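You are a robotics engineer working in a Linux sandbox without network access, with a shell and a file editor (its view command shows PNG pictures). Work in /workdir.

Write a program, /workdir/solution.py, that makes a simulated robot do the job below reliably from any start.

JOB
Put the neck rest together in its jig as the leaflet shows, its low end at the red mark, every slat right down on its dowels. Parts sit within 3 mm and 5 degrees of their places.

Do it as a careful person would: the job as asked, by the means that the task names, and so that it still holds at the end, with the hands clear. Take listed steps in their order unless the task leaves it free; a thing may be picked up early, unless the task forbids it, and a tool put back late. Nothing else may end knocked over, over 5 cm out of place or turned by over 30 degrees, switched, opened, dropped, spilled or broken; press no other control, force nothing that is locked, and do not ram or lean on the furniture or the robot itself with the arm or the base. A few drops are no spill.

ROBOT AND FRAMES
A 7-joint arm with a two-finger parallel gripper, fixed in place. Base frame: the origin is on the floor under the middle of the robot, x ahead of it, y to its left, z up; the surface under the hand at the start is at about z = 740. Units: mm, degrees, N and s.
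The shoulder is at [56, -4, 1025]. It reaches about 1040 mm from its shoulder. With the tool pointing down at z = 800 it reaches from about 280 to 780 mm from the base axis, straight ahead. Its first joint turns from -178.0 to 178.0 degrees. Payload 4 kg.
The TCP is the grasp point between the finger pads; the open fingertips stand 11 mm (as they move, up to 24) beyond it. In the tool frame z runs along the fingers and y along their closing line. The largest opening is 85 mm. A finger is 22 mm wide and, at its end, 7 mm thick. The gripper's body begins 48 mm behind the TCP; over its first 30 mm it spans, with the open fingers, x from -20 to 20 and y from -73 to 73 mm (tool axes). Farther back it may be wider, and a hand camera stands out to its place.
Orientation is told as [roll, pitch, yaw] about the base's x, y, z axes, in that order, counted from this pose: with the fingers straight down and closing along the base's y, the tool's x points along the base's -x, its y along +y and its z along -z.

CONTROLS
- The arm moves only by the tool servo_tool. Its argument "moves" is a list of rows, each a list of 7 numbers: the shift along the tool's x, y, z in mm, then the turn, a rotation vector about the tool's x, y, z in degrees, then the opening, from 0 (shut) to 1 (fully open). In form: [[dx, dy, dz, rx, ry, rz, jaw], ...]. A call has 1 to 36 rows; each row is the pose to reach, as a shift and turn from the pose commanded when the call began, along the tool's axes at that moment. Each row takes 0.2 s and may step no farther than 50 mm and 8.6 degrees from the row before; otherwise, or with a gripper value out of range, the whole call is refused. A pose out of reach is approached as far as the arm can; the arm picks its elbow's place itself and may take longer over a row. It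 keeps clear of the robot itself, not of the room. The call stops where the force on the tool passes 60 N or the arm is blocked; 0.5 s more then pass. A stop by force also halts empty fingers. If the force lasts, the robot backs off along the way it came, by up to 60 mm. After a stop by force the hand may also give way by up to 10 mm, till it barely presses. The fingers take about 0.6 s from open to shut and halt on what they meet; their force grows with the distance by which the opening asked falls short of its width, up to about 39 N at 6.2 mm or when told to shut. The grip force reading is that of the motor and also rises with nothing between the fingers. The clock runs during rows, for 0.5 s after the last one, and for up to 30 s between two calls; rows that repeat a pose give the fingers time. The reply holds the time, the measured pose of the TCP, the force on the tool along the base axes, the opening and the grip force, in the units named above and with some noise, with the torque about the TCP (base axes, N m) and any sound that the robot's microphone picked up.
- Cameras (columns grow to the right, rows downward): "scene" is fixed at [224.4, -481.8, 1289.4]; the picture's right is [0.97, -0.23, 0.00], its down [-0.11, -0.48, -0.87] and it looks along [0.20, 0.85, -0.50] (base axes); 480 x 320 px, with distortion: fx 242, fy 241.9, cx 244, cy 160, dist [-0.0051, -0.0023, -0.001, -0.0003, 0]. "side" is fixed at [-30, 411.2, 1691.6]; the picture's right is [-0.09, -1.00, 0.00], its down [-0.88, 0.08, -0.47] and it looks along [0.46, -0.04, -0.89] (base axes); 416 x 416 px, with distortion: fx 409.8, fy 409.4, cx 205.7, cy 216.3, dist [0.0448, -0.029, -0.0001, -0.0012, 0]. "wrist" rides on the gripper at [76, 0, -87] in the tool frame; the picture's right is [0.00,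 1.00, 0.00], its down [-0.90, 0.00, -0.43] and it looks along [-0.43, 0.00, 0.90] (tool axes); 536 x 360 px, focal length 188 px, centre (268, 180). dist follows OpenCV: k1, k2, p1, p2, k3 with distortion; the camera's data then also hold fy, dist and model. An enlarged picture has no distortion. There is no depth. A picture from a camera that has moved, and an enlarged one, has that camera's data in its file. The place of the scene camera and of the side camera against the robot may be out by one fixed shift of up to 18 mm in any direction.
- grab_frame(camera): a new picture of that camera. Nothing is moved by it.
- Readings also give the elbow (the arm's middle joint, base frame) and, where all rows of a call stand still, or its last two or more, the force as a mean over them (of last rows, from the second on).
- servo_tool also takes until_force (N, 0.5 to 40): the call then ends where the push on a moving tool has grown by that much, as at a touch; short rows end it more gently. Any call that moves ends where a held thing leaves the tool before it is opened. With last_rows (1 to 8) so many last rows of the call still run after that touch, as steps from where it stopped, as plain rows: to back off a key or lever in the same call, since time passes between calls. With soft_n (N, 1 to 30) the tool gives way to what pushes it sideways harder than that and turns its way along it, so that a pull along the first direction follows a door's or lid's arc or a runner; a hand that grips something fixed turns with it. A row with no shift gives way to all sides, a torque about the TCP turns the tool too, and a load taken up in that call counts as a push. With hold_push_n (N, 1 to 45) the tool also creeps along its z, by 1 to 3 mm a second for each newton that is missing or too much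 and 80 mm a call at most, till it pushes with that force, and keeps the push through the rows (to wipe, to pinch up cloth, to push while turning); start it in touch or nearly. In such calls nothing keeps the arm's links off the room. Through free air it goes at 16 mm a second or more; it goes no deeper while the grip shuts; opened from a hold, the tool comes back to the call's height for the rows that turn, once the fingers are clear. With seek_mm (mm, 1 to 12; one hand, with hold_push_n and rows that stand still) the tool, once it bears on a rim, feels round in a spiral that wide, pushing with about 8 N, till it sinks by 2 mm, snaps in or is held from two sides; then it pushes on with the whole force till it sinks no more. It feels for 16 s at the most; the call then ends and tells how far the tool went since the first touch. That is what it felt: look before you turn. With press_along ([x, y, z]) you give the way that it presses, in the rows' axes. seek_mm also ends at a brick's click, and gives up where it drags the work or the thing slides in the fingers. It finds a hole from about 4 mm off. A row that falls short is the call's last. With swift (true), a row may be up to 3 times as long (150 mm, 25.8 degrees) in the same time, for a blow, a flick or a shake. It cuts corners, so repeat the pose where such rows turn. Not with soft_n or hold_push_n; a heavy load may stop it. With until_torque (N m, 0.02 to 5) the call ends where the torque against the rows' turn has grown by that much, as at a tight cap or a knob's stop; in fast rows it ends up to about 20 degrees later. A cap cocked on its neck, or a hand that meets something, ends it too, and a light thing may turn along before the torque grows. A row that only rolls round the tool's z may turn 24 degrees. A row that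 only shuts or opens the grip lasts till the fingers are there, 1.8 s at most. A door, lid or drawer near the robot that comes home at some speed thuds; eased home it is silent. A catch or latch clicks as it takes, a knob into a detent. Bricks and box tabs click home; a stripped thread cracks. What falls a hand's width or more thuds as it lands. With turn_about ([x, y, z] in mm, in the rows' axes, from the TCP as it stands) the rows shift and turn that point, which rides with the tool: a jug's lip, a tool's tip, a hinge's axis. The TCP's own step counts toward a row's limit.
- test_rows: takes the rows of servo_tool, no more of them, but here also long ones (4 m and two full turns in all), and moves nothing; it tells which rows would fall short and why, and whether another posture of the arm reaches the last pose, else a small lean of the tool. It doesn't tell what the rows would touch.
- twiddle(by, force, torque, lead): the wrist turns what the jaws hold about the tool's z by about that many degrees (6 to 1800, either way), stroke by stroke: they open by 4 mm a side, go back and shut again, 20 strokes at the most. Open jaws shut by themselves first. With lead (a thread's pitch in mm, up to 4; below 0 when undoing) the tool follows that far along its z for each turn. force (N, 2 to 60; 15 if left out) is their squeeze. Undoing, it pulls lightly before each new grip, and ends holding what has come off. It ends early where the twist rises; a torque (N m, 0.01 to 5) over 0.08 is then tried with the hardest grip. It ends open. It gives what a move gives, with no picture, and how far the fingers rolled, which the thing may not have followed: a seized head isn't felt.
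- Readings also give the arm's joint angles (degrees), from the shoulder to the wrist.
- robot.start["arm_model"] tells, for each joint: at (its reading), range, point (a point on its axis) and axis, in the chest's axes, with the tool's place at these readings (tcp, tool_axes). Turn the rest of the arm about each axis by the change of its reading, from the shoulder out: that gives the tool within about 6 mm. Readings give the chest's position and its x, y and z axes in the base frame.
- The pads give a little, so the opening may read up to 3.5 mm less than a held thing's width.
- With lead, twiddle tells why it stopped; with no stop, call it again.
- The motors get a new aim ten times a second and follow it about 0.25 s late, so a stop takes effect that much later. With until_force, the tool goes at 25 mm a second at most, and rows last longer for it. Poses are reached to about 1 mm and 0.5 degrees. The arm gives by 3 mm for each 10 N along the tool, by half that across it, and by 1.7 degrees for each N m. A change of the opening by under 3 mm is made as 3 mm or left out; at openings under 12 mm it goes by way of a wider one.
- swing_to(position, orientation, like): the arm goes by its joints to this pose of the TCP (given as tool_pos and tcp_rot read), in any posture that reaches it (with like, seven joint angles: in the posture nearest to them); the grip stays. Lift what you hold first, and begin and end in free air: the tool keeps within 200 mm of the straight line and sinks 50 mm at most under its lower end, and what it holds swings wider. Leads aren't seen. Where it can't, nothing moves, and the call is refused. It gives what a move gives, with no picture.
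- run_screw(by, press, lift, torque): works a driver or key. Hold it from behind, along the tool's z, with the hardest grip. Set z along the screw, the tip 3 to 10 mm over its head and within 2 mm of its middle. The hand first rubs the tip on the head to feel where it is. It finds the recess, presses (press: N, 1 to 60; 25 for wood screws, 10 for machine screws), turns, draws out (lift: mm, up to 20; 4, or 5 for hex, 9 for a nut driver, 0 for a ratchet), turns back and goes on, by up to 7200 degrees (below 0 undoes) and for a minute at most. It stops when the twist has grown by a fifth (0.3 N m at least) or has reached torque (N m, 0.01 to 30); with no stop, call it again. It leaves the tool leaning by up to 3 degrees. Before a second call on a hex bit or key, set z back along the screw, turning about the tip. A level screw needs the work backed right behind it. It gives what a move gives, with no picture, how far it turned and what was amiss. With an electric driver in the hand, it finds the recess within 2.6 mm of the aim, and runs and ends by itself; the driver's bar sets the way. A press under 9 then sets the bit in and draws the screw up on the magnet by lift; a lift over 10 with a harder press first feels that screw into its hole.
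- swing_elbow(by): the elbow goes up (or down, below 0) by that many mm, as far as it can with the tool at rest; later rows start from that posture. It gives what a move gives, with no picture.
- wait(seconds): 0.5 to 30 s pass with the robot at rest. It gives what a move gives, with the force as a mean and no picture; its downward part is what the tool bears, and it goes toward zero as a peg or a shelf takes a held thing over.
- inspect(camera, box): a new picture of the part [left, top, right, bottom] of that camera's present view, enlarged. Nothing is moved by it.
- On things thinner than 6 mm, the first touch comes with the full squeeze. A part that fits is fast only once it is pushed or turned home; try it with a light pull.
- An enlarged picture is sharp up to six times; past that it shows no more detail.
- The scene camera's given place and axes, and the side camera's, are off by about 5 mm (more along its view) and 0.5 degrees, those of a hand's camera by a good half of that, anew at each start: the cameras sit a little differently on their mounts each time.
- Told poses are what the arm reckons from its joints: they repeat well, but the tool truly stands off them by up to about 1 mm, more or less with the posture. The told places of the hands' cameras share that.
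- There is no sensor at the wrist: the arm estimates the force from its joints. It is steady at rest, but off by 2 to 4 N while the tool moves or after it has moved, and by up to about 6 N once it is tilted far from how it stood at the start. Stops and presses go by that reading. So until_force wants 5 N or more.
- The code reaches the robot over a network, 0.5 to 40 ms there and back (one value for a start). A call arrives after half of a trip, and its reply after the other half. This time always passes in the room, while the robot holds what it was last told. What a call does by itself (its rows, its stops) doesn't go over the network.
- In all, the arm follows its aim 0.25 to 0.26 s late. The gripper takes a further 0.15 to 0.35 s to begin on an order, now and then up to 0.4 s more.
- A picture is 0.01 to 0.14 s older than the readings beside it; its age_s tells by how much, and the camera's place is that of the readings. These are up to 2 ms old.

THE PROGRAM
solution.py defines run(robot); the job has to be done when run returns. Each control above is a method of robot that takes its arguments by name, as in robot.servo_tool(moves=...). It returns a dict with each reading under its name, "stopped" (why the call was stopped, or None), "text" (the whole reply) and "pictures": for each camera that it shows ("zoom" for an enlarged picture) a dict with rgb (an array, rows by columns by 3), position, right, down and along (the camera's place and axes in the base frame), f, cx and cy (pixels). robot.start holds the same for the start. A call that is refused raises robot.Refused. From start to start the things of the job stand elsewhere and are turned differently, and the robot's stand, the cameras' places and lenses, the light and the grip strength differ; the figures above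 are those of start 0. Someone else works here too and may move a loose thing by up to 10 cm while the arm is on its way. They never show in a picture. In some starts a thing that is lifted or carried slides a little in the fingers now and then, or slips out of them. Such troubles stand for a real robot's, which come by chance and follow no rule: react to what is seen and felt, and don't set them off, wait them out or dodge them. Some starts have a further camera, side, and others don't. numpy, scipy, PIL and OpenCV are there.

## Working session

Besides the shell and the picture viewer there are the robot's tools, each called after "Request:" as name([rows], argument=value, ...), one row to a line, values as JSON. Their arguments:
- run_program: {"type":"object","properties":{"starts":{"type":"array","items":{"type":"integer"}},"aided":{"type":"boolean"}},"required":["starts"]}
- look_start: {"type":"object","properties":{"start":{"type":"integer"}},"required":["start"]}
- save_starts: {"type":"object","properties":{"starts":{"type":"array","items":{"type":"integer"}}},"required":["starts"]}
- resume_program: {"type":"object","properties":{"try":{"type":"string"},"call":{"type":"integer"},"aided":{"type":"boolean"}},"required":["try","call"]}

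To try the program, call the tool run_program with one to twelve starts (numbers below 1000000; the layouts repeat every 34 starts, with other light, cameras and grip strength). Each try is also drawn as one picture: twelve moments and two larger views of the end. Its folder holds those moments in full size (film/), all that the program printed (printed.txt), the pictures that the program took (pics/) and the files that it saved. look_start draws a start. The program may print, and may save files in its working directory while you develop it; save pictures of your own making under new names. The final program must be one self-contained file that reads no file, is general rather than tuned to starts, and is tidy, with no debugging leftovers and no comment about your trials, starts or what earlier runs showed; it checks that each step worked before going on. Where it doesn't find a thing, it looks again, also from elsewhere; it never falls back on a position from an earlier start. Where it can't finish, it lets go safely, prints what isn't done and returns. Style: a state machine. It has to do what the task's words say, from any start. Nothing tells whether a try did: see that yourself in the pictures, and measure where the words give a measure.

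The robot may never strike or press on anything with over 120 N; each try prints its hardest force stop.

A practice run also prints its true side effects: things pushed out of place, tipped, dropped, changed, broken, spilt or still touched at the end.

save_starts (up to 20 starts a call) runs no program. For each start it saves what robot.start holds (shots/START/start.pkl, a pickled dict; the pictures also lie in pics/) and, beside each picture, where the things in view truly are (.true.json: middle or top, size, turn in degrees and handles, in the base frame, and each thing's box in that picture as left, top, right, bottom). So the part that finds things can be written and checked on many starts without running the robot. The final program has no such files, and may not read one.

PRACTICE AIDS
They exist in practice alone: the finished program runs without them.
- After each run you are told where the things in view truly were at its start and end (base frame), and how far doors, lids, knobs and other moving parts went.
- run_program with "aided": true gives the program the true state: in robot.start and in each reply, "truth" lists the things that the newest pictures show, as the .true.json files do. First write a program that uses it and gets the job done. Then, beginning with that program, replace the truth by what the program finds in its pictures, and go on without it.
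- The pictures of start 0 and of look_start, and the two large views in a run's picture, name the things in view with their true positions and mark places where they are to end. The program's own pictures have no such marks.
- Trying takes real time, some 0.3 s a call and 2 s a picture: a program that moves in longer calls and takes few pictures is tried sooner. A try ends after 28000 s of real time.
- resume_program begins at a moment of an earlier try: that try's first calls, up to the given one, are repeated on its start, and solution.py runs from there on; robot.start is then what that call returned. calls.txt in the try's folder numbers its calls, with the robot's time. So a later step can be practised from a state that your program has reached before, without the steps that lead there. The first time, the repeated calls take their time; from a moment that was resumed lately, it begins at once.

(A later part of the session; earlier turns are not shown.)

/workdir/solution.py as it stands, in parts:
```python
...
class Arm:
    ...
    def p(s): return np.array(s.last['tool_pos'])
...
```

View /workdir/view/a.png

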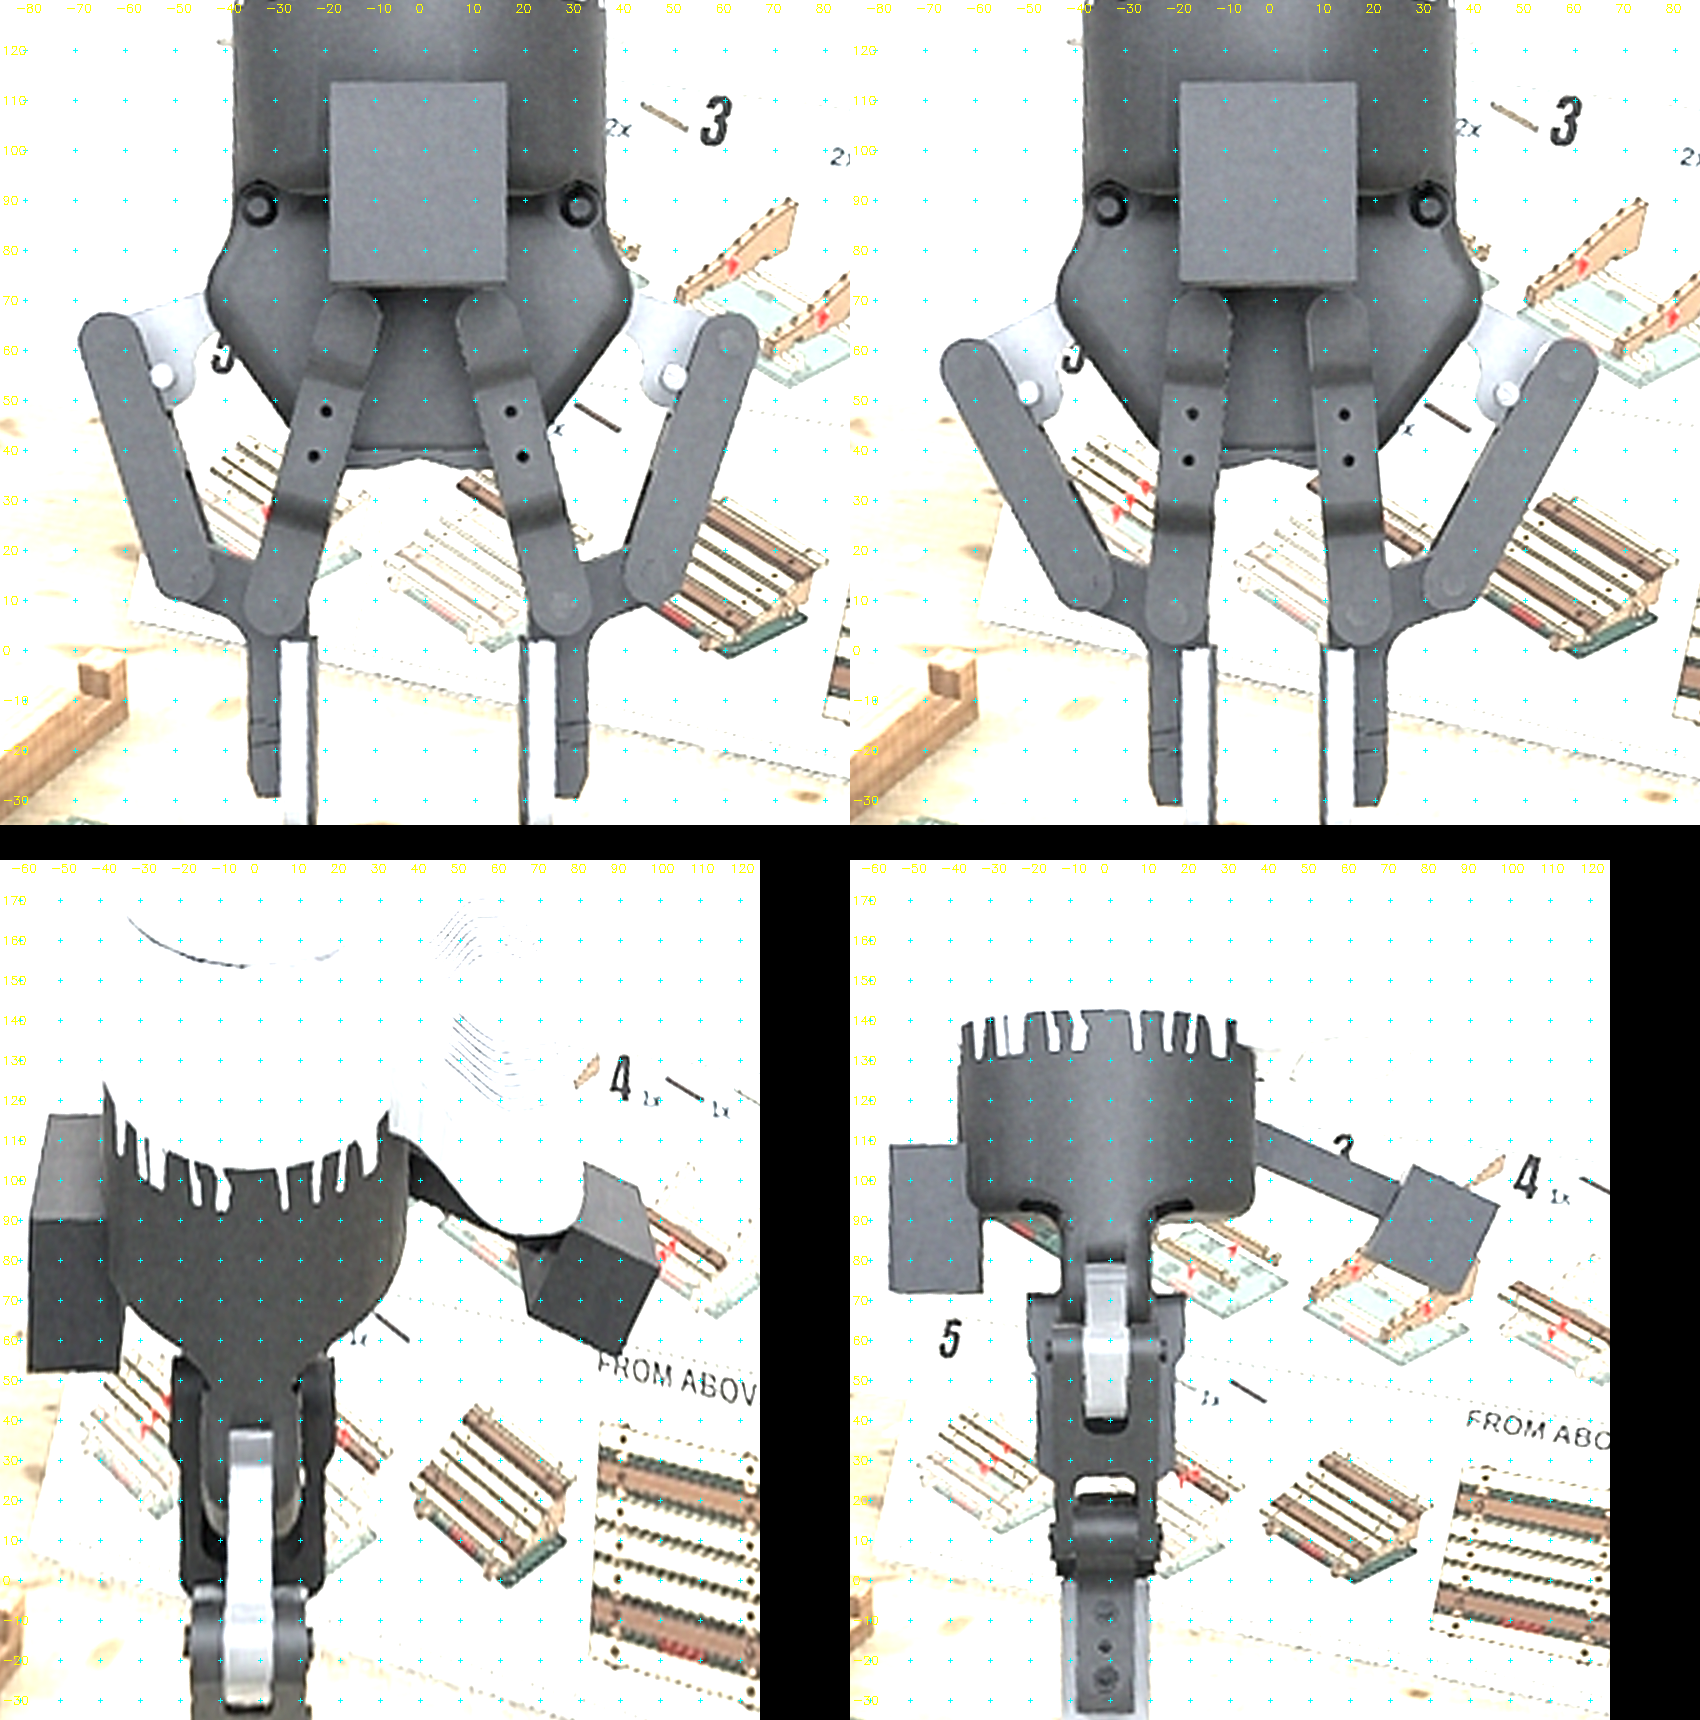

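```bash
cd /workdir; mkdir -p src; cat > src/a_head.py <<'E'
"""Assemble the neck rest in its jig: two stretchers, two cheeks, seven slats.

Everything is found with the hand's camera, whose mounting is first calibrated on the jig.
Poses are 4 x 4 matrices in the base frame (mm). A part's frame has x along its length
(a cheek's points to its high end), z up, and its origin in the middle of its underside.
"""
from dataclasses import dataclass
from itertools import product

import cv2
import numpy as np
from scipy.spatial.transform import Rotation

E
cat > src/b_geom.py <<'E'
# ----------------------------------------------------------------------------- poses

X, Y, Z = np.eye(3)
TOOL_DOWN = np.diag([-1.0, 1.0, -1.0])


def pose(position=(0, 0, 0), rotation=np.eye(3)):
    matrix = np.eye(4)
    matrix[:3, :3], matrix[:3, 3] = rotation, position
    return matrix


def turn(vector):
    return Rotation.from_rotvec(vector, degrees=True).as_matrix()


def turn_vector(rotation):
    return Rotation.from_matrix(rotation[:3, :3]).as_rotvec(degrees=True)


def level_pose(x, y, z, yaw):
    return pose((x, y, z), turn(Z * yaw))


def nudge(delta):
    """The pose for a shift (mm) and a rotation vector (degrees)."""
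    return pose(delta[:3], turn(delta[3:]))


def shifted(matrix, shift):
    return pose(matrix[:3, 3] + shift, matrix[:3, :3])


def inverse(matrix):
    return pose(-matrix[:3, 3] @ matrix[:3, :3], matrix[:3, :3].T)


def apply(matrix, points):
    return np.asarray(points, float) @ matrix[:3, :3].T + matrix[:3, 3]


def offset(reference, matrix):
    """Shift and rotation vector that lead from one pose to another, in the first one's axes."""
    relative = inverse(reference) @ matrix
    return np.r_[relative[:3, 3], turn_vector(relative)]


def wrap(angle):
    return (angle + 180) % 360 - 180


def bearing(vector):
    return np.degrees(np.arctan2(vector[1], vector[0]))


def norm(vectors):
    return np.linalg.norm(vectors, axis=-1)


def unit(vectors):
    vectors = np.asarray(vectors, float)
    return vectors / np.maximum(norm(vectors), 1e-9)[..., None]


def hand_axes(yaw, lean):
    """Fingers down, camera towards yaw, and the wrist leaning away from the camera's side."""
    return turn(Z * (yaw + 180)) @ TOOL_DOWN @ turn(Y * lean)


def box_corners(xs, ys, zs):
    return np.array(list(product(xs, ys, zs)), float)


# ----------------------------------------------------------------------------- the kit

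PLATE = (104.0, 139.0, 12.0)       # the jig's half depth, half width and thickness
SLOT_X, NOTCH_Y = 70.0, 100.0      # where stretchers and cheeks sit in the jig
FACET, FACET_SLOPES = 40.0, np.array([4.0, 10.0, 16.0, 22.0, 22.0, 12.0, 0.0])
DOWEL_RADIUS, DOWEL_LENGTH = 4.0, 15.0
SLAT_COLOURS = ("pale", "dark", "pale", "pale", "pale", "dark", "pale")   # from the low end

CHEEK_X = np.r_[0, np.cumsum(FACET * np.cos(np.radians(FACET_SLOPES)))]
CHEEK_X -= CHEEK_X[-1] / 2
CHEEK_Z = 32.0 + np.r_[0, np.cumsum(FACET * np.sin(np.radians(FACET_SLOPES)))]
DOWELS = [pose((x, 0, z), turn(-Y * slope)) for x, z, slope in
          zip((CHEEK_X[1:] + CHEEK_X[:-1]) / 2, (CHEEK_Z[1:] + CHEEK_Z[:-1]) / 2, FACET_SLOPES)]

SHARP, ROUNDED, INNER = 0, 1, 2    # an edge shows always, only as outline, or only with both faces


class Outline:
    """Points on a thing's edges, each with its tangent and the normals of its two faces."""

    def __init__(self):
        self.samples = np.zeros((0, 13))

    def add(self, point, tangent, first, second, sort):
        self.samples = np.vstack([self.samples, np.r_[point, unit(tangent), unit(first), unit(second), sort]])

    def line(self, start, end, first, second, sort=SHARP, spacing=6.0):
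        start, end = np.array(start, float), np.array(end, float)
        count = max(2, round(norm(end - start) / spacing))
        for share in (np.arange(count) + 0.75) / (count + 0.5):
            self.add(start + share * (end - start), end - start, first, second, sort)

    def ring(self, frame, radius, height, first, second, sort=SHARP, count=12):
        """A circle about a frame's z; its faces' normals are given as (outward, upward)."""
        axis = frame[:3, 2]
        for angle in np.arange(count) * 360 / count:
            out = frame[:3, :3] @ turn(Z * angle) @ X
            self.add(frame[:3, 3] + radius * out + height * axis, np.cross(axis, out),
                     first[0] * out + first[1] * axis, second[0] * out + second[1] * axis, sort)

    def facing(self, eye):
        """Points and tangents of the edges that face an eye at this place."""
        sight = eye - self.samples[:, :3]
        first = (sight * self.samples[:, 6:9]).sum(1) > 0
        second = (sight * self.samples[:, 9:12]).sum(1) > 0
        shown = np.choose(self.samples[:, 12].astype(int), [first | second, first ^ second, first & second])
        return self.samples[shown, :3], self.samples[shown, 3:6]

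    def contains(self, points, margin=0.0):
        return np.zeros(points.shape[:-1], bool)


class Board(Outline):
    """A wooden part: a side profile (x, z, anticlockwise) of even thickness."""

    def __init__(self, profile, thickness, chamfer, grip_x=0.0):
        super().__init__()
        self.profile = np.array(profile, float)
        self.half_length, self.height = self.profile.max(0)
        self.thickness, self.grip_x, self.dowels = thickness, grip_x, []
        corners = np.insert(self.profile, 1, 0, axis=1)
        runs = unit(np.roll(corners, -1, 0) - corners)
        normals = np.cross(Y, runs)
        half = Y * thickness / 2
        for k, (start, end) in enumerate(zip(corners, np.roll(corners, -1, 0))):
            for side in (-1, 1):
                if normals[k, 2] > 0.5:
                    bevel, sunk, inset = normals[k] + side * Y, -chamfer * normals[k], -chamfer * side * Y
                    self.line(start + side * half + sunk, end + side * half + sunk, side * Y, bevel)
                    self.line(start + side * half + inset, end + side * half + inset, bevel, normals[k], ROUNDED)
                else:
                    self.line(start + side * half, end + side * half, side * Y, normals[k])
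            if runs[k] @ runs[k - 1] < 0.8:
                sort = INNER if runs[k] @ normals[k - 1] > 0 else SHARP
                self.line(start - half, start + half, normals[k - 1], normals[k], sort, spacing=2.5)
        upper = np.flatnonzero(normals[:, 2] > 0.5)[::-1]
        lower = np.flatnonzero(normals[:, 2] < -0.5)
        self.top_line = np.array([self.profile[(k + i) % len(corners)] for k in upper for i in (1, 0)]).T
        self.foot_line = np.array([self.profile[(k + i) % len(corners)] for k in lower for i in (0, 1)]).T

    def top(self, x):
        return np.interp(x, *self.top_line)

    def drill(self, x):
        frame = pose((x, 0, self.height))
        self.ring(frame, 4.3, -1.2, (-1, 1), (-1, 0), count=16)
        self.ring(frame, 5.5, 0.0, (0, 1), (-1, 1), ROUNDED, count=16)

    def add_dowel(self, frame):
        self.dowels.append(frame)
        self.height = max(self.height, apply(frame, Z * DOWEL_LENGTH)[2])
        self.ring(frame, DOWEL_RADIUS, 0.0, (0, 1), (1, 0), INNER)
        self.ring(frame, DOWEL_RADIUS, DOWEL_LENGTH - 1.4, (1, 0), (1, 1))
        self.ring(frame, DOWEL_RADIUS - 1.4, DOWEL_LENGTH, (1, 1), (0, 1), ROUNDED)
        for angle in range(0, 360, 20):
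            out, before, after = (frame[:3, :3] @ turn(Z * (angle + a)) @ X for a in (0, -10, 10))
            foot = frame[:3, 3] + DOWEL_RADIUS * out
            self.line(foot, foot + frame[:3, 2] * (DOWEL_LENGTH - 1.4), before, after, ROUNDED, spacing=4)

    def distance(self, points):
        """Roughly how far points (in the part's frame) lie from the wood; below 0 inside it."""
        x, y, z = np.moveaxis(points, -1, 0)
        gaps = np.stack([abs(x) - self.half_length, abs(y) - self.thickness / 2,
                         np.maximum(z - self.top(x), np.interp(x, *self.foot_line) - z)], -1)
        nearest = norm(np.maximum(gaps, 0)) + np.minimum(gaps.max(-1), 0)
        for frame in self.dowels:
            local = apply(inverse(frame), points)
            nearest = np.minimum(nearest, np.maximum(norm(local[..., :2]) - DOWEL_RADIUS,
                                                     abs(local[..., 2] - DOWEL_LENGTH / 2) - DOWEL_LENGTH / 2))
        return nearest

    def contains(self, points, margin=0.0):
        return self.distance(points) < margin

    @property
    def corners(self):
        return box_corners((-self.half_length, self.half_length),
                           (-self.thickness / 2, self.thickness / 2), (0, self.height))


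def make_stretcher():
    notches = [(x + dx, z) for x in (NOTCH_Y, -NOTCH_Y) for dx, z in ((10.5, 28), (10.5, 14), (-10.5, 14), (-10.5, 28))]
    return Board([(-125, 0), (125, 0), (125, 28), *notches, (-125, 28)], 16.0, 0.8)


def make_cheek():
    notches = [(x + dx, z) for x in (-SLOT_X, SLOT_X) for dx, z in ((-8.5, 0), (-8.5, 14), (8.5, 14), (8.5, 0))]
    cheek = Board([(CHEEK_X[0], 0), *notches, (CHEEK_X[-1], 0), *zip(CHEEK_X[::-1], CHEEK_Z[::-1])],
                  20.0, 0.5, grip_x=25.0)
    for frame in DOWELS:
        cheek.add_dowel(frame)
    return cheek


def make_slat():
    slat = Board([(-140, 0), (140, 0), (140, 15), (-140, 15)], 29.0, 1.2)
    for x in (-NOTCH_Y, NOTCH_Y):
        slat.drill(x)
    return slat


def make_jig():
    """The plate's rim, its screws and the red mark; the origin is the middle of its top."""
    jig = Outline()
    depth, width, thickness = PLATE
    for a, b in product((-1, 1), (-1, 1)):
        jig.ring(pose((96.0 * a, 131.0 * b, 0)), 4.0, 0.4, Z[1:], Z[1:], count=16)
    for side, (z, face) in product((-1, 1), ((0, Z), (-thickness, -Z))):
        jig.line((side * depth, -width, z), (side * depth, width, z), face, side * X, ROUNDED, spacing=12)
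        jig.line((-48, side * width, z), (48, side * width, z), face, side * Y, ROUNDED, spacing=8)
    jig.line((-85, -35, 0.2), (-85, 35, 0.2), Z, Z)
    for side in (-1, 1):
        jig.line((-103, 35 * side, 0.2), (-85, 35 * side, 0.2), Z, Z, spacing=3)
    return jig


STRETCHER, CHEEK, SLAT, JIG = make_stretcher(), make_cheek(), make_slat(), make_jig()
SHAPES = {"stretcher": STRETCHER, "cheek": CHEEK, "pale": SLAT, "dark": SLAT}
JIG_CORNERS = box_corners((-PLATE[0], PLATE[0]), (-PLATE[1], PLATE[1]), (0,))


@dataclass(eq=False)
class Part:
    kind: str
    pose: np.ndarray

    @property
    def shape(self):
        return SHAPES[self.kind]

    @property
    def corners(self):
        return apply(self.pose, self.shape.corners)

    def distance(self, points):
        return self.shape.distance(apply(inverse(self.pose), points))


# ----------------------------------------------------------------------------- the hand

MAX_OPENING = 85.0
CAMERA_IN_TOOL = pose((76.3, 0, -87), np.array([[0, 1, 0], [-0.9026, 0, -0.4305], [-0.4305, 0, 0.9026]]).T)


def fingertip_depth(opening):
    return np.interp(opening, (0, 17, 29, 45, 65, 85), (24.3, 24.1, 23.5, 21.8, 17.8, 11.0))


def hand_blocks(opening):
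    """Corners of blocks (tool frame) that enclose the fingers and their links, then the body."""
    gap, tip = opening / 2, fingertip_depth(opening)
    blocks = []
    for side in (-1, 1):
        blocks += [box_corners((-11, 11), (side * gap, side * (gap + 7.5)), (tip - 38, tip)),
                   box_corners((-7, 7), (side * gap, side * (gap + 13.5)), (tip - 43, tip - 6)),
                   np.array([(x, side * y, z) for x in (-17, 17) for y, z in
                             ((gap, tip - 42), (gap + 31, tip - 46), (7, -78), (70, -70))])]
    return blocks + [box_corners((-20, 20), (-42, 42), (-90, -49))]


def hand_points(opening):
    """Points all over the hand and its camera (tool frame), for checks of clearance."""
    blocks = hand_blocks(opening) + [box_corners((62, 98), (-22, 22), (-118, -82)),
                                     box_corners((-57, -30), (-20, 20), (-122, -84))]
    shares = np.array([[np.prod([s if bit else 1 - s for s, bit in zip(at, bits)])
                        for bits in product((0, 1), repeat=3)] for at in product((0, 0.5, 1), repeat=3)])
    return np.vstack([shares @ block for block in blocks])


E
cat > src/c_view.py <<'E'
# ----------------------------------------------------------------------------- pictures

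class View:
    """A picture and its camera; mount corrects the told place of the hand's camera."""

    def __init__(self, picture, mount=np.eye(4), opening=None):
        self.told = pose(picture["position"], np.column_stack([picture[k] for k in ("right", "down", "along")]))
        self.mount = mount
        self.focal = picture["f"]
        self.centre = np.array([picture["cx"], picture["cy"]]) - 0.5
        self.colour = np.log(picture["rgb"].astype(np.float32) + 20)
        self.open = np.ones(self.colour.shape[:2], np.uint8)
        if opening is not None:
            for block in hand_blocks(opening):
                pixels = self.project(apply(self.tool, block))
                cv2.fillConvexPoly(self.open, cv2.convexHull(np.round(pixels).astype(np.int32)), 0)
            self.open = cv2.erode(self.open, np.ones((2 * round(self.focal / 60) + 1,) * 2, np.uint8))
        self.open[:3] = self.open[-3:] = self.open[:, :3] = self.open[:, -3:] = 0

    @property
    def camera(self):
        return self.told @ self.mount

    @property
    def eye(self):
        return self.camera[:3, 3]

    @property
    def tool(self):
        return self.told @ inverse(CAMERA_IN_TOOL)

    def project(self, points):
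        local = apply(inverse(self.camera), points)
        return local[..., :2] / np.maximum(local[..., 2:], 1.0) * self.focal + self.centre

    def sample(self, image, pixels, interpolation=cv2.INTER_LINEAR):
        """An image's values at an array of pixel places."""
        grid = np.clip(pixels, -9999, 9999).astype(np.float32).reshape(len(pixels), -1, 2)
        values = cv2.remap(image, grid, None, interpolation, borderMode=cv2.BORDER_REPLICATE)
        return values.reshape(pixels.shape[:-1] + image.shape[2:])

    def shows(self, pixels):
        return self.sample(self.open, pixels, cv2.INTER_NEAREST) > 0


class Edges:
    """The edges of a thing that a view should show, and the contrast found across each."""

    STEP = 0.5           # pixels between samples across an edge
    FAINT = 0.035        # the least contrast that counts as an edge

    def __init__(self, view, shape, place, reach, others=()):
        eye = apply(inverse(place), view.eye)
        points, tangents = shape.facing(eye)
        rays = points[:, None] + unit(eye - points)[:, None] * np.geomspace(1.5, 110, 14)[:, None]
        hidden = shape.contains(rays, -0.3).any(1)
        for other in others:
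            hidden |= (other.distance(apply(place, rays)) < -0.3).any(1)
        pixels = view.project(apply(place, points))
        keep = ~hidden & view.shows(pixels)
        self.view, self.points, self.pixels = view, points[keep], pixels[keep]
        self.count = keep.sum()
        if not self.count:
            return
        along = unit(view.project(apply(place, self.points + 0.1 * tangents[keep])) - self.pixels)
        self.across = along[:, ::-1] * (1, -1)
        self.scale = apply(inverse(view.camera) @ place, self.points)[:, 2] / view.focal    # mm per pixel
        half = int(min(reach / self.scale.min(), 60) / self.STEP) + 6
        steps = np.arange(-half, half + 1) * self.STEP
        grid = (self.pixels[:, None, None] + steps[:, None, None] * self.across[:, None, None]
                + np.array([-1.0, 0.0, 1.0])[:, None] * along[:, None, None])
        colours = view.sample(view.colour, grid, cv2.INTER_CUBIC).mean(2)
        self.contrast = norm(colours[:, 4:] - colours[:, :-4]) * view.shows(grid[:, 2:-2, 1])
        self.steps = steps[2:-2]

    def nearest(self, reach):
        """For each edge point the offset (mm) of the likeliest edge near it, and a weight."""
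        before, middle, after = self.contrast[:, :-2], self.contrast[:, 1:-1], self.contrast[:, 2:]
        spread = np.maximum(reach, 1.2 * self.scale)[:, None]
        merit = (np.sqrt(middle) * ((middle >= before) & (middle > after) & (middle > self.FAINT))
                 * np.maximum(1 - (self.steps[1:-1] * self.scale[:, None] / (1.5 * spread)) ** 2, 0))
        rows, best = np.arange(self.count), merit.argmax(1)
        a, b, c = before[rows, best], middle[rows, best], after[rows, best]
        fine = np.clip(0.5 * (a - c) / np.minimum(a - 2 * b + c, -1e-6), -0.5, 0.5)
        return (self.steps[1:-1][best] + fine * self.STEP) * self.scale, (merit.max(1) > 0) * b / (b + 0.15)

    def motion(self, place):
        """How far (mm) the points would move across their edges if the thing had this pose."""
        return ((self.view.project(apply(place, self.points)) - self.pixels) * self.across).sum(1) * self.scale


def robust_step(slopes, gaps, weights, reach, spread, so_far):
    """One weighted least-squares step that plays down outliers and heeds a prior spread."""
    prior = 1 / np.maximum(spread, 1e-4) ** 2
    step = np.zeros(len(spread))
    for width in (1.0, 0.6, 0.4, 0.3):
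        trust = 4 * weights / (1 + ((gaps - slopes @ step) / (width * reach)) ** 2) ** 2
        step = np.linalg.solve(slopes.T @ (slopes * trust[:, None]) + np.diag(prior),
                               slopes.T @ (trust * gaps) - prior * so_far)
    return step


def fit(shape, place, views, spread, reaches=(3.0, 2.0, 1.2, 0.8), others=()):
    """Move a thing's pose till its edges lie on those in the views.

    spread tells how far the pose may be out, along and about the thing's own axes.
    """
    delta = np.zeros(6)
    for reach in reaches:
        now = place @ nudge(delta)
        edges = [e for e in (Edges(view, shape, now, 1.5 * reach, others) for view in views) if e.count]
        if not edges:
            break
        gaps, weights = np.hstack([e.nearest(reach) for e in edges])
        slopes = np.array([np.hstack([e.motion(place @ nudge(delta + 0.01 * axis)) for e in edges])
                           for axis in np.eye(6)]).T / 0.01
        delta += robust_step(slopes, gaps, weights, reach, np.array(spread, float), delta)
    return place @ nudge(delta)


def agreement(shape, place, views, others=()):
    """The shares of a thing's lengthwise and of its crosswise edges that the views bear out."""
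    hits, crosswise = [np.zeros(0)], [np.zeros(0, bool)]
    for edges in (Edges(view, shape, place, 3.0, others) for view in views):
        if edges.count:
            gaps, weights = edges.nearest(1.5)
            hits.append((abs(gaps) < np.maximum(0.7, 0.8 * edges.scale)) * np.minimum(weights / 0.4, 1))
            crosswise.append(abs(edges.motion(place @ pose(X))) > 0.4)
    hits, crosswise = np.hstack(hits), np.hstack(crosswise)
    return tuple(hits[which].sum() / max(which.sum(), 8) for which in (~crosswise, crosswise))


def calibrate(views, jig):
    """Fit the jig's pose and the camera's mounting together; returns both."""
    spread = np.array([5, 5, 8, 1, 1, 1, 50, 50, 50, 0, 0, 20.0])
    delta = np.zeros(12)

    def arrange(values):
        for view in views:
            view.mount = nudge(values[:6])
        return jig @ nudge(values[6:])

    for reach in (10.0, 7.0, 5.0, 3.5, 2.5, 1.8, 1.5, 1.5):
        edges = [e for e in (Edges(view, JIG, arrange(delta), 1.5 * reach) for view in views) if e.count]
        gaps, weights = np.hstack([e.nearest(reach) for e in edges])
        slopes = np.array([np.hstack([e.motion(arrange(delta + 0.01 * axis)) for e in edges])
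                           for axis in np.eye(12)]).T / 0.01
        delta += robust_step(slopes, gaps, weights, reach, spread, delta)
    return arrange(delta), nudge(delta[:6])


def find_jig(view, height):
    """The jig's rough pose from a red bar at the rim of a green plate, with a score; or None."""
    cell, span = 3.0, 900.0
    xs = np.arange(-span, span, cell)
    grid = np.stack([*np.meshgrid(xs, xs), np.full((len(xs),) * 2, height)], -1)
    pixels = view.project(grid)
    colour, shown = view.sample(view.colour, pixels), view.shows(pixels)
    redness = colour[..., 0] - colour[..., 1]
    count, labels = cv2.connectedComponents(((redness > 0.55) & shown).astype(np.uint8))
    plate = np.array(list(product(np.linspace(-70, 95, 12), np.linspace(-125, 125, 16), [0])))
    rim = np.array([(x, y, 0) for x in (-120, 120) for y in np.linspace(-125, 125, 16)])
    best = None
    for label in range(1, count):
        bar = grid[labels == label]
        if not 600 < len(bar) * cell ** 2 < 2600:
            continue
        for yaw in range(0, 360, 2):
            place = pose(bar.mean(0), turn(Z * yaw)) @ pose(94 * X)
            inner, outer = (view.project(apply(place, points)) for points in (plate, rim))
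            if view.shows(inner).mean() > 0.6 and view.shows(outer).mean() > 0.4:
                greens = [(view.sample(view.colour, p) @ (-1, 1, 0))[view.shows(p)] for p in (inner, outer)]
                score = greens[0].mean() - greens[1].mean() - 0.004 * apply(inverse(place), bar)[:, 0].std()
                if score > 0.1 and (best is None or score > best[1]):
                    best = place, score
    return best


E
cat > src/e_arm.py <<'E'
# ----------------------------------------------------------------------------- the arm

WRIST_LENGTH = 309.5                 # from the wrist's centre to the TCP
WRIST_REACH = (285.0, 720.0)         # how near and how far the wrist's centre may be from the shoulder


class Trouble(Exception):
    """A step did not go as planned."""


class Arm:
    """Motions and pictures; every move is planned from the measured pose."""

    def __init__(self, robot):
        self.robot = robot
        self.reading = robot.start
        self.jaw = robot.start["gripper_width"]
        self.mount = np.eye(4)
        joints = robot.start["arm_model"]["point"]
        self.shoulder = np.array(robot.start["chest position"]) + (*joints[0][:2], joints[1][2])

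    @property
    def pose(self):
        turned = Rotation.from_euler("xyz", self.reading["tcp_rot"], degrees=True).as_matrix()
        return pose(self.reading["tool_pos"], turned @ TOOL_DOWN)

    @property
    def opening(self):
        return self.reading["gripper_width"]

    @property
    def force(self):
        return np.array(self.reading.get("mean force", self.reading["contact_force"]))

    def azimuth(self, place):
        return bearing(place[:3, 3] - self.shoulder)

    def twist(self, place):
        """How far the camera's side is turned from pointing straight away from the robot."""
        return wrap(bearing(place[:3, 0]) - self.azimuth(place))

    def reaches(self, place):
        span = norm(apply(place, -WRIST_LENGTH * Z) - self.shoulder)
        return WRIST_REACH[0] < span < WRIST_REACH[1] and abs(self.twist(place)) < 140

    def send(self, poses, **options):
        """Run through poses, given as if the tool stood just where it was told to; True if not stopped."""
        start, jaw = self.pose, float(np.clip(self.jaw / MAX_OPENING, 0, 1))
        self.reading = self.robot.servo_tool(moves=[[*offset(start, p).tolist(), jaw] for p in poses], **options)
        return self.reading["stopped"] is None

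    def leg(self, start, end, speed, twist=None):
        """Eased rows from one pose to another, round the robot and the way that the wrist can turn."""
        swing = wrap(self.azimuth(end) - self.azimuth(start))
        yaw = swing + self.twist(end) - (self.twist(start) if twist is None else twist)
        rest = turn_vector(start[:3, :3].T @ turn(-Z * yaw) @ end[:3, :3])
        first, last = start[:3, 3] - self.shoulder, turn(-Z * swing) @ (end[:3, 3] - self.shoulder)
        length = norm(last - first) + np.radians(abs(swing)) * norm(first[:2])
        count = int(np.ceil(1.3 * max(length / speed, (abs(yaw) + norm(rest)) / 7.0, 0.5)))
        rows = []
        for share in np.arange(1, count + 1) / count:
            share = 0.45 * share + 0.55 * share ** 2 * (3 - 2 * share)
            rows.append(pose(self.shoulder + turn(Z * swing * share) @ (first + share * (last - first)),
                             turn(Z * yaw * share) @ start[:3, :3] @ turn(rest * share)))
        return rows

    def follow(self, rows):
        """Run rows through free air, in as few calls as they allow."""
        while rows:
            start, count = self.pose, 1
            while count < min(len(rows), 34) and norm(turn_vector(inverse(start) @ rows[count])) < 100:
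                count += 1
            batch, rows = rows[:count], rows[count:]
            finished = self.send(batch + batch[-1:] * (0 if rows else 2))
            miss = offset(batch[-1], self.pose)
            if not finished or norm(miss[:3]) > 8 or norm(miss[3:]) > 3:
                raise Trouble(f"a move fell short ({self.reading['stopped'] or 'out of reach or blocked'})")
            if rows:
                rows = self.leg(self.pose, rows[0], 45.0)[:-1] * (norm(offset(self.pose, rows[0])[3:]) > 8) + rows

    def move(self, *places, speed=40.0):
        stops = [self.pose, *places]
        self.follow([row for a, b in zip(stops, stops[1:]) for row in self.leg(a, b, speed)])

    def unwind(self):
        """Turn the camera to the far side of the hand, towards the middle of the last joint's range."""
        start = self.pose
        angles = self.reading["joint angles"]
        twist = angles[6] + wrap(self.twist(start) - angles[6])
        self.follow(self.leg(start, pose(start[:3, 3], hand_axes(self.azimuth(start), 0)), 40.0, twist))

    def settle(self, place, within=0.35):
        """Trim the pose with small moves till it is as exact as the arm gets."""
        for _ in range(4):
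            miss = offset(place, self.pose)
            if norm(miss[:3]) < within and norm(miss[3:]) < 0.6 * within:
                return
            self.move(place)

    def set_jaw(self, opening):
        self.jaw = opening
        self.send([self.pose] * 4)

    def look(self, points=None, margin=15.0):
        """A picture from the hand, enlarged as far as it still holds these points."""
        if points is not None:
            whole = self.robot.start["pictures"]["wrist"]
            size = np.array(whole["rgb"].shape[1::-1])
            local = apply(inverse(self.pose @ CAMERA_IN_TOOL), points)
            depth = np.maximum(local[:, 2:], 20)
            low = np.clip(((local[:, :2] - margin) / depth * whole["f"]).min(0) + size / 2, 0, size)
            high = np.clip(((local[:, :2] + margin) / depth * whole["f"]).max(0) + size / 2, 0, size)
            half = size / 2 * max(((high - low) / size).max(), 1 / 6)
            if half[0] < 0.45 * size[0]:
                middle = np.clip((low + high) / 2, half, size - half)
                box = [int(v) for v in (*(middle - half), *(middle + half))]
                return View(self.robot.inspect(camera="wrist", box=box)["pictures"]["zoom"], self.mount, self.opening)
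        return View(self.robot.grab_frame(camera="wrist")["pictures"]["wrist"], self.mount, self.opening)

    def viewpoint(self, target, yaw, lean, distance):
        """A pose in reach, near the one asked for, that shows a target well above the fingers."""
        sight = turn(-Y * 8) @ Z
        for pull, more in sorted(product(range(0, 50, 8), range(-25, 26, 5)), key=lambda c: 1.5 * c[0] + abs(c[1])):
            outward = turn(Z * bearing(target - self.shoulder)) @ Y
            axes = turn(-outward * pull) @ hand_axes(yaw, lean + more)
            place = pose(target - axes @ (sight * distance + CAMERA_IN_TOOL[:3, 3]), axes)
            if self.reaches(place):
                return place
        raise Trouble("no viewpoint is in reach")


E
cat > dev/footer.py <<'E'


# ---- development recorder (not part of the program)
import pickle as _pickle, time as _time, traceback as _tb
class _Rec:
    def __init__(s, robot):
        s._r = robot; s.start = robot.start; s.Refused = robot.Refused; s.log = [('start', {}, robot.start)]
    def __getattr__(s, name):
        f = getattr(s._r, name)
        def call(**kw):
            r = f(**kw); s.log.append((name, kw, r)); return r
        return call
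_run = run
def run(robot):
    rec = _Rec(robot)
    try:
        _run(rec)
    finally:
        import cv2 as _cv
        out = []
        for n, kw, r in rec.log:
            r = dict(r); r['pictures'] = {k: {**p, 'rgb': _cv.imencode('.png', p['rgb'])[1]} for k, p in r.get('pictures', {}).items()}
            out.append((n, kw, r))
        _pickle.dump(out, open('rec.pkl', 'wb'))
E
cat > dev/survey_main.py <<'E'
def run(robot):
    np.set_printoptions(precision=2,suppress=True,linewidth=200)
    arm=Arm(robot)
    found=[f for f in (find_jig(View(p,opening=85 if k=='wrist' else None),752.) for k,p in robot.start['pictures'].items()) if f]
    print([(f[0][:3,3],bearing(f[0][:3,0]),f[1]) for f in found])
    jig=max(found,key=lambda f:f[1])[0]
    arm.unwind()
    yaw=bearing(jig[:3,0])
    arm.move(arm.viewpoint(jig[:3,3],yaw,15,330))
    v=arm.look(); jig=find_jig(v,752.)[0]; yaw=bearing(jig[:3,0]); print(jig[:3,3],yaw)
    views=[v]
    for dy,lean,dist in [(0,35,270),(-85,20,300),(-70,-15,290),(0,-15,290),(70,-15,290),(85,20,300),(0,10,230)]:
        arm.move(arm.viewpoint(jig[:3,3],yaw+dy,lean,dist)); views.append(arm.look(apply(jig,JIG_CORNERS)))
        print(offset(arm.pose@CAMERA_IN_TOOL,views[-1].told),arm.reading['joint angles'])
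    jig,arm.mount=calibrate(views,jig)
    print('jig',jig[:3,3],bearing(jig[:3,0]),offset(np.eye(4),arm.mount),agreement(JIG,jig,views))
    for y in (-440,-250,250,440):
        arm.move(arm.viewpoint(apply(jig,(10,y,0)),yaw,15,380))
        arm.look(apply(jig,box_corners((-190,210),(y-250,y+250),(0,))),0)
    print(robot.test_rows(moves=[[600,0,0,0,0,0,1]]))
E
cat src/a_head.py src/b_geom.py src/c_view.py src/e_arm.py > dev/core.py
cat dev/core.py dev/survey_main.py dev/footer.py > solution.py
python3 - <<'E'
import sys,time; sys.path.insert(0,'dev')
from core import *
import pickle
np.set_printoptions(precision=1,suppress=True,linewidth=200)
t=time.time()
for s in range(34):
    st=pickle.load(open(f'shots/{s}/start.pkl','rb'))
    fs=[find_jig(View(p,opening=85 if k=='wrist' else None),752.) for k,p in st['pictures'].items()]
    print(s,[None if f is None else '%.0f %.0f %.0f %.2f'%(*f[0][:2,3],bearing(f[0][:3,0]),f[1]) for f in fs], st['joint angles'][6], round(wrap(180-bearing(np.array(st['tool_pos'])-[60,0,0]))))
print(time.time()-t, len(CHEEK.samples),len(SLAT.samples),len(STRETCHER.samples))
E
```

```text
0 ['504 276 44 0.17', '509 300 48 0.19', '502 299 46 0.20'] 143.5 168
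1 ['521 181 -2 0.20', '524 197 0 0.20', '517 201 -2 0.21'] 136.3 139
2 ['416 343 44 0.17', None, '423 329 46 0.20'] 93.7 95
3 ['470 339 46 0.19', '478 337 44 0.20', '465 345 44 0.20'] 140.8 157
4 ['435 374 46 0.18', '441 363 42 0.20', '423 371 44 0.20'] 142.2 165
5 ['463 -137 0 0.20', '470 -150 0 0.20', '463 -146 0 0.20'] 135.0 179
6 ['537 355 46 0.19', '548 331 42 0.21', '531 335 46 0.20'] 110.7 110
7 ['461 -10 0 0.19', '472 -3 0 0.21', '463 -0 0 0.20'] 141.4 144
8 ['463 -76 0 0.18', '476 -105 -2 0.20', '478 -85 -2 0.20'] -134.7 -136
9 ['397 412 44 0.18', '413 402 42 0.20', '405 413 44 0.20'] 134.5 135
10 ['480 -154 0 0.20', '475 -153 -2 0.20', '478 -147 0 0.21'] 143.1 154
11 ['529 334 44 0.17', '546 335 46 0.19', '538 327 44 0.20'] 149.1 171
12 ['442 289 44 0.18', '441 305 46 0.20', '449 292 44 0.19'] 114.5 114
13 ['411 391 44 0.17', '404 412 48 0.20', '414 396 46 0.20'] 130.6 131
14 ['458 -108 0 0.20', '473 -96 2 0.20', '464 -93 0 0.20'] -141.6 -154
15 ['477 -87 0 0.19', '478 -107 -2 0.19', '471 -92 -2 0.20'] -121.2 -122
16 ['376 376 46 0.18', None, '363 370 44 0.20'] 142.3 152
17 ['486 407 44 0.19', '478 406 42 0.19', '477 405 46 0.20'] 124.1 125
18 ['483 -153 2 0.20', '471 -148 0 0.20', '472 -158 0 0.21'] -136.3 -148
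19 ['437 313 48 0.18', None, '443 294 46 0.20'] 103.5 103
20 ['388 376 46 0.18', '370 376 46 0.20', '377 358 46 0.20'] 133.5 134
21 ['511 369 44 0.19', '514 368 42 0.20', '510 360 44 0.21'] 128.8 130
22 ['403 339 48 0.18', '410 334 44 0.19', '385 328 44 0.19'] 148.1 169
23 [None, '443 294 42 0.20', '435 296 44 0.20'] 137.3 -179
24 [None, '443 298 44 0.20', '443 294 46 0.20'] 132.6 129
25 ['484 -64 0 0.20', '474 -43 2 0.20', '481 -35 0 0.20'] -141.1 -153
26 ['514 294 44 0.19', None, '524 285 46 0.19'] 110.9 111
27 ['395 462 44 0.19', '416 478 44 0.20', '402 450 46 0.20'] 89.1 89
28 ['364 385 46 0.18', '367 368 44 0.20', '360 380 44 0.20'] 141.9 149
29 ['414 339 44 0.20', '405 335 42 0.20', '409 337 44 0.20'] 141.7 164
30 ['408 334 44 0.19', '406 335 46 0.19', '413 322 44 0.18'] 113.3 113
31 ['508 367 44 0.19', '517 373 44 0.19', '520 355 42 0.19'] 138.5 149
32 [None, '476 338 44 0.20', '492 334 42 0.20'] 121.8 122
33 ['485 -104 0 0.20', '475 -103 -2 0.20', '467 -95 2 0.20'] 139.0 149
3.554835796356201 1070 402 360
```

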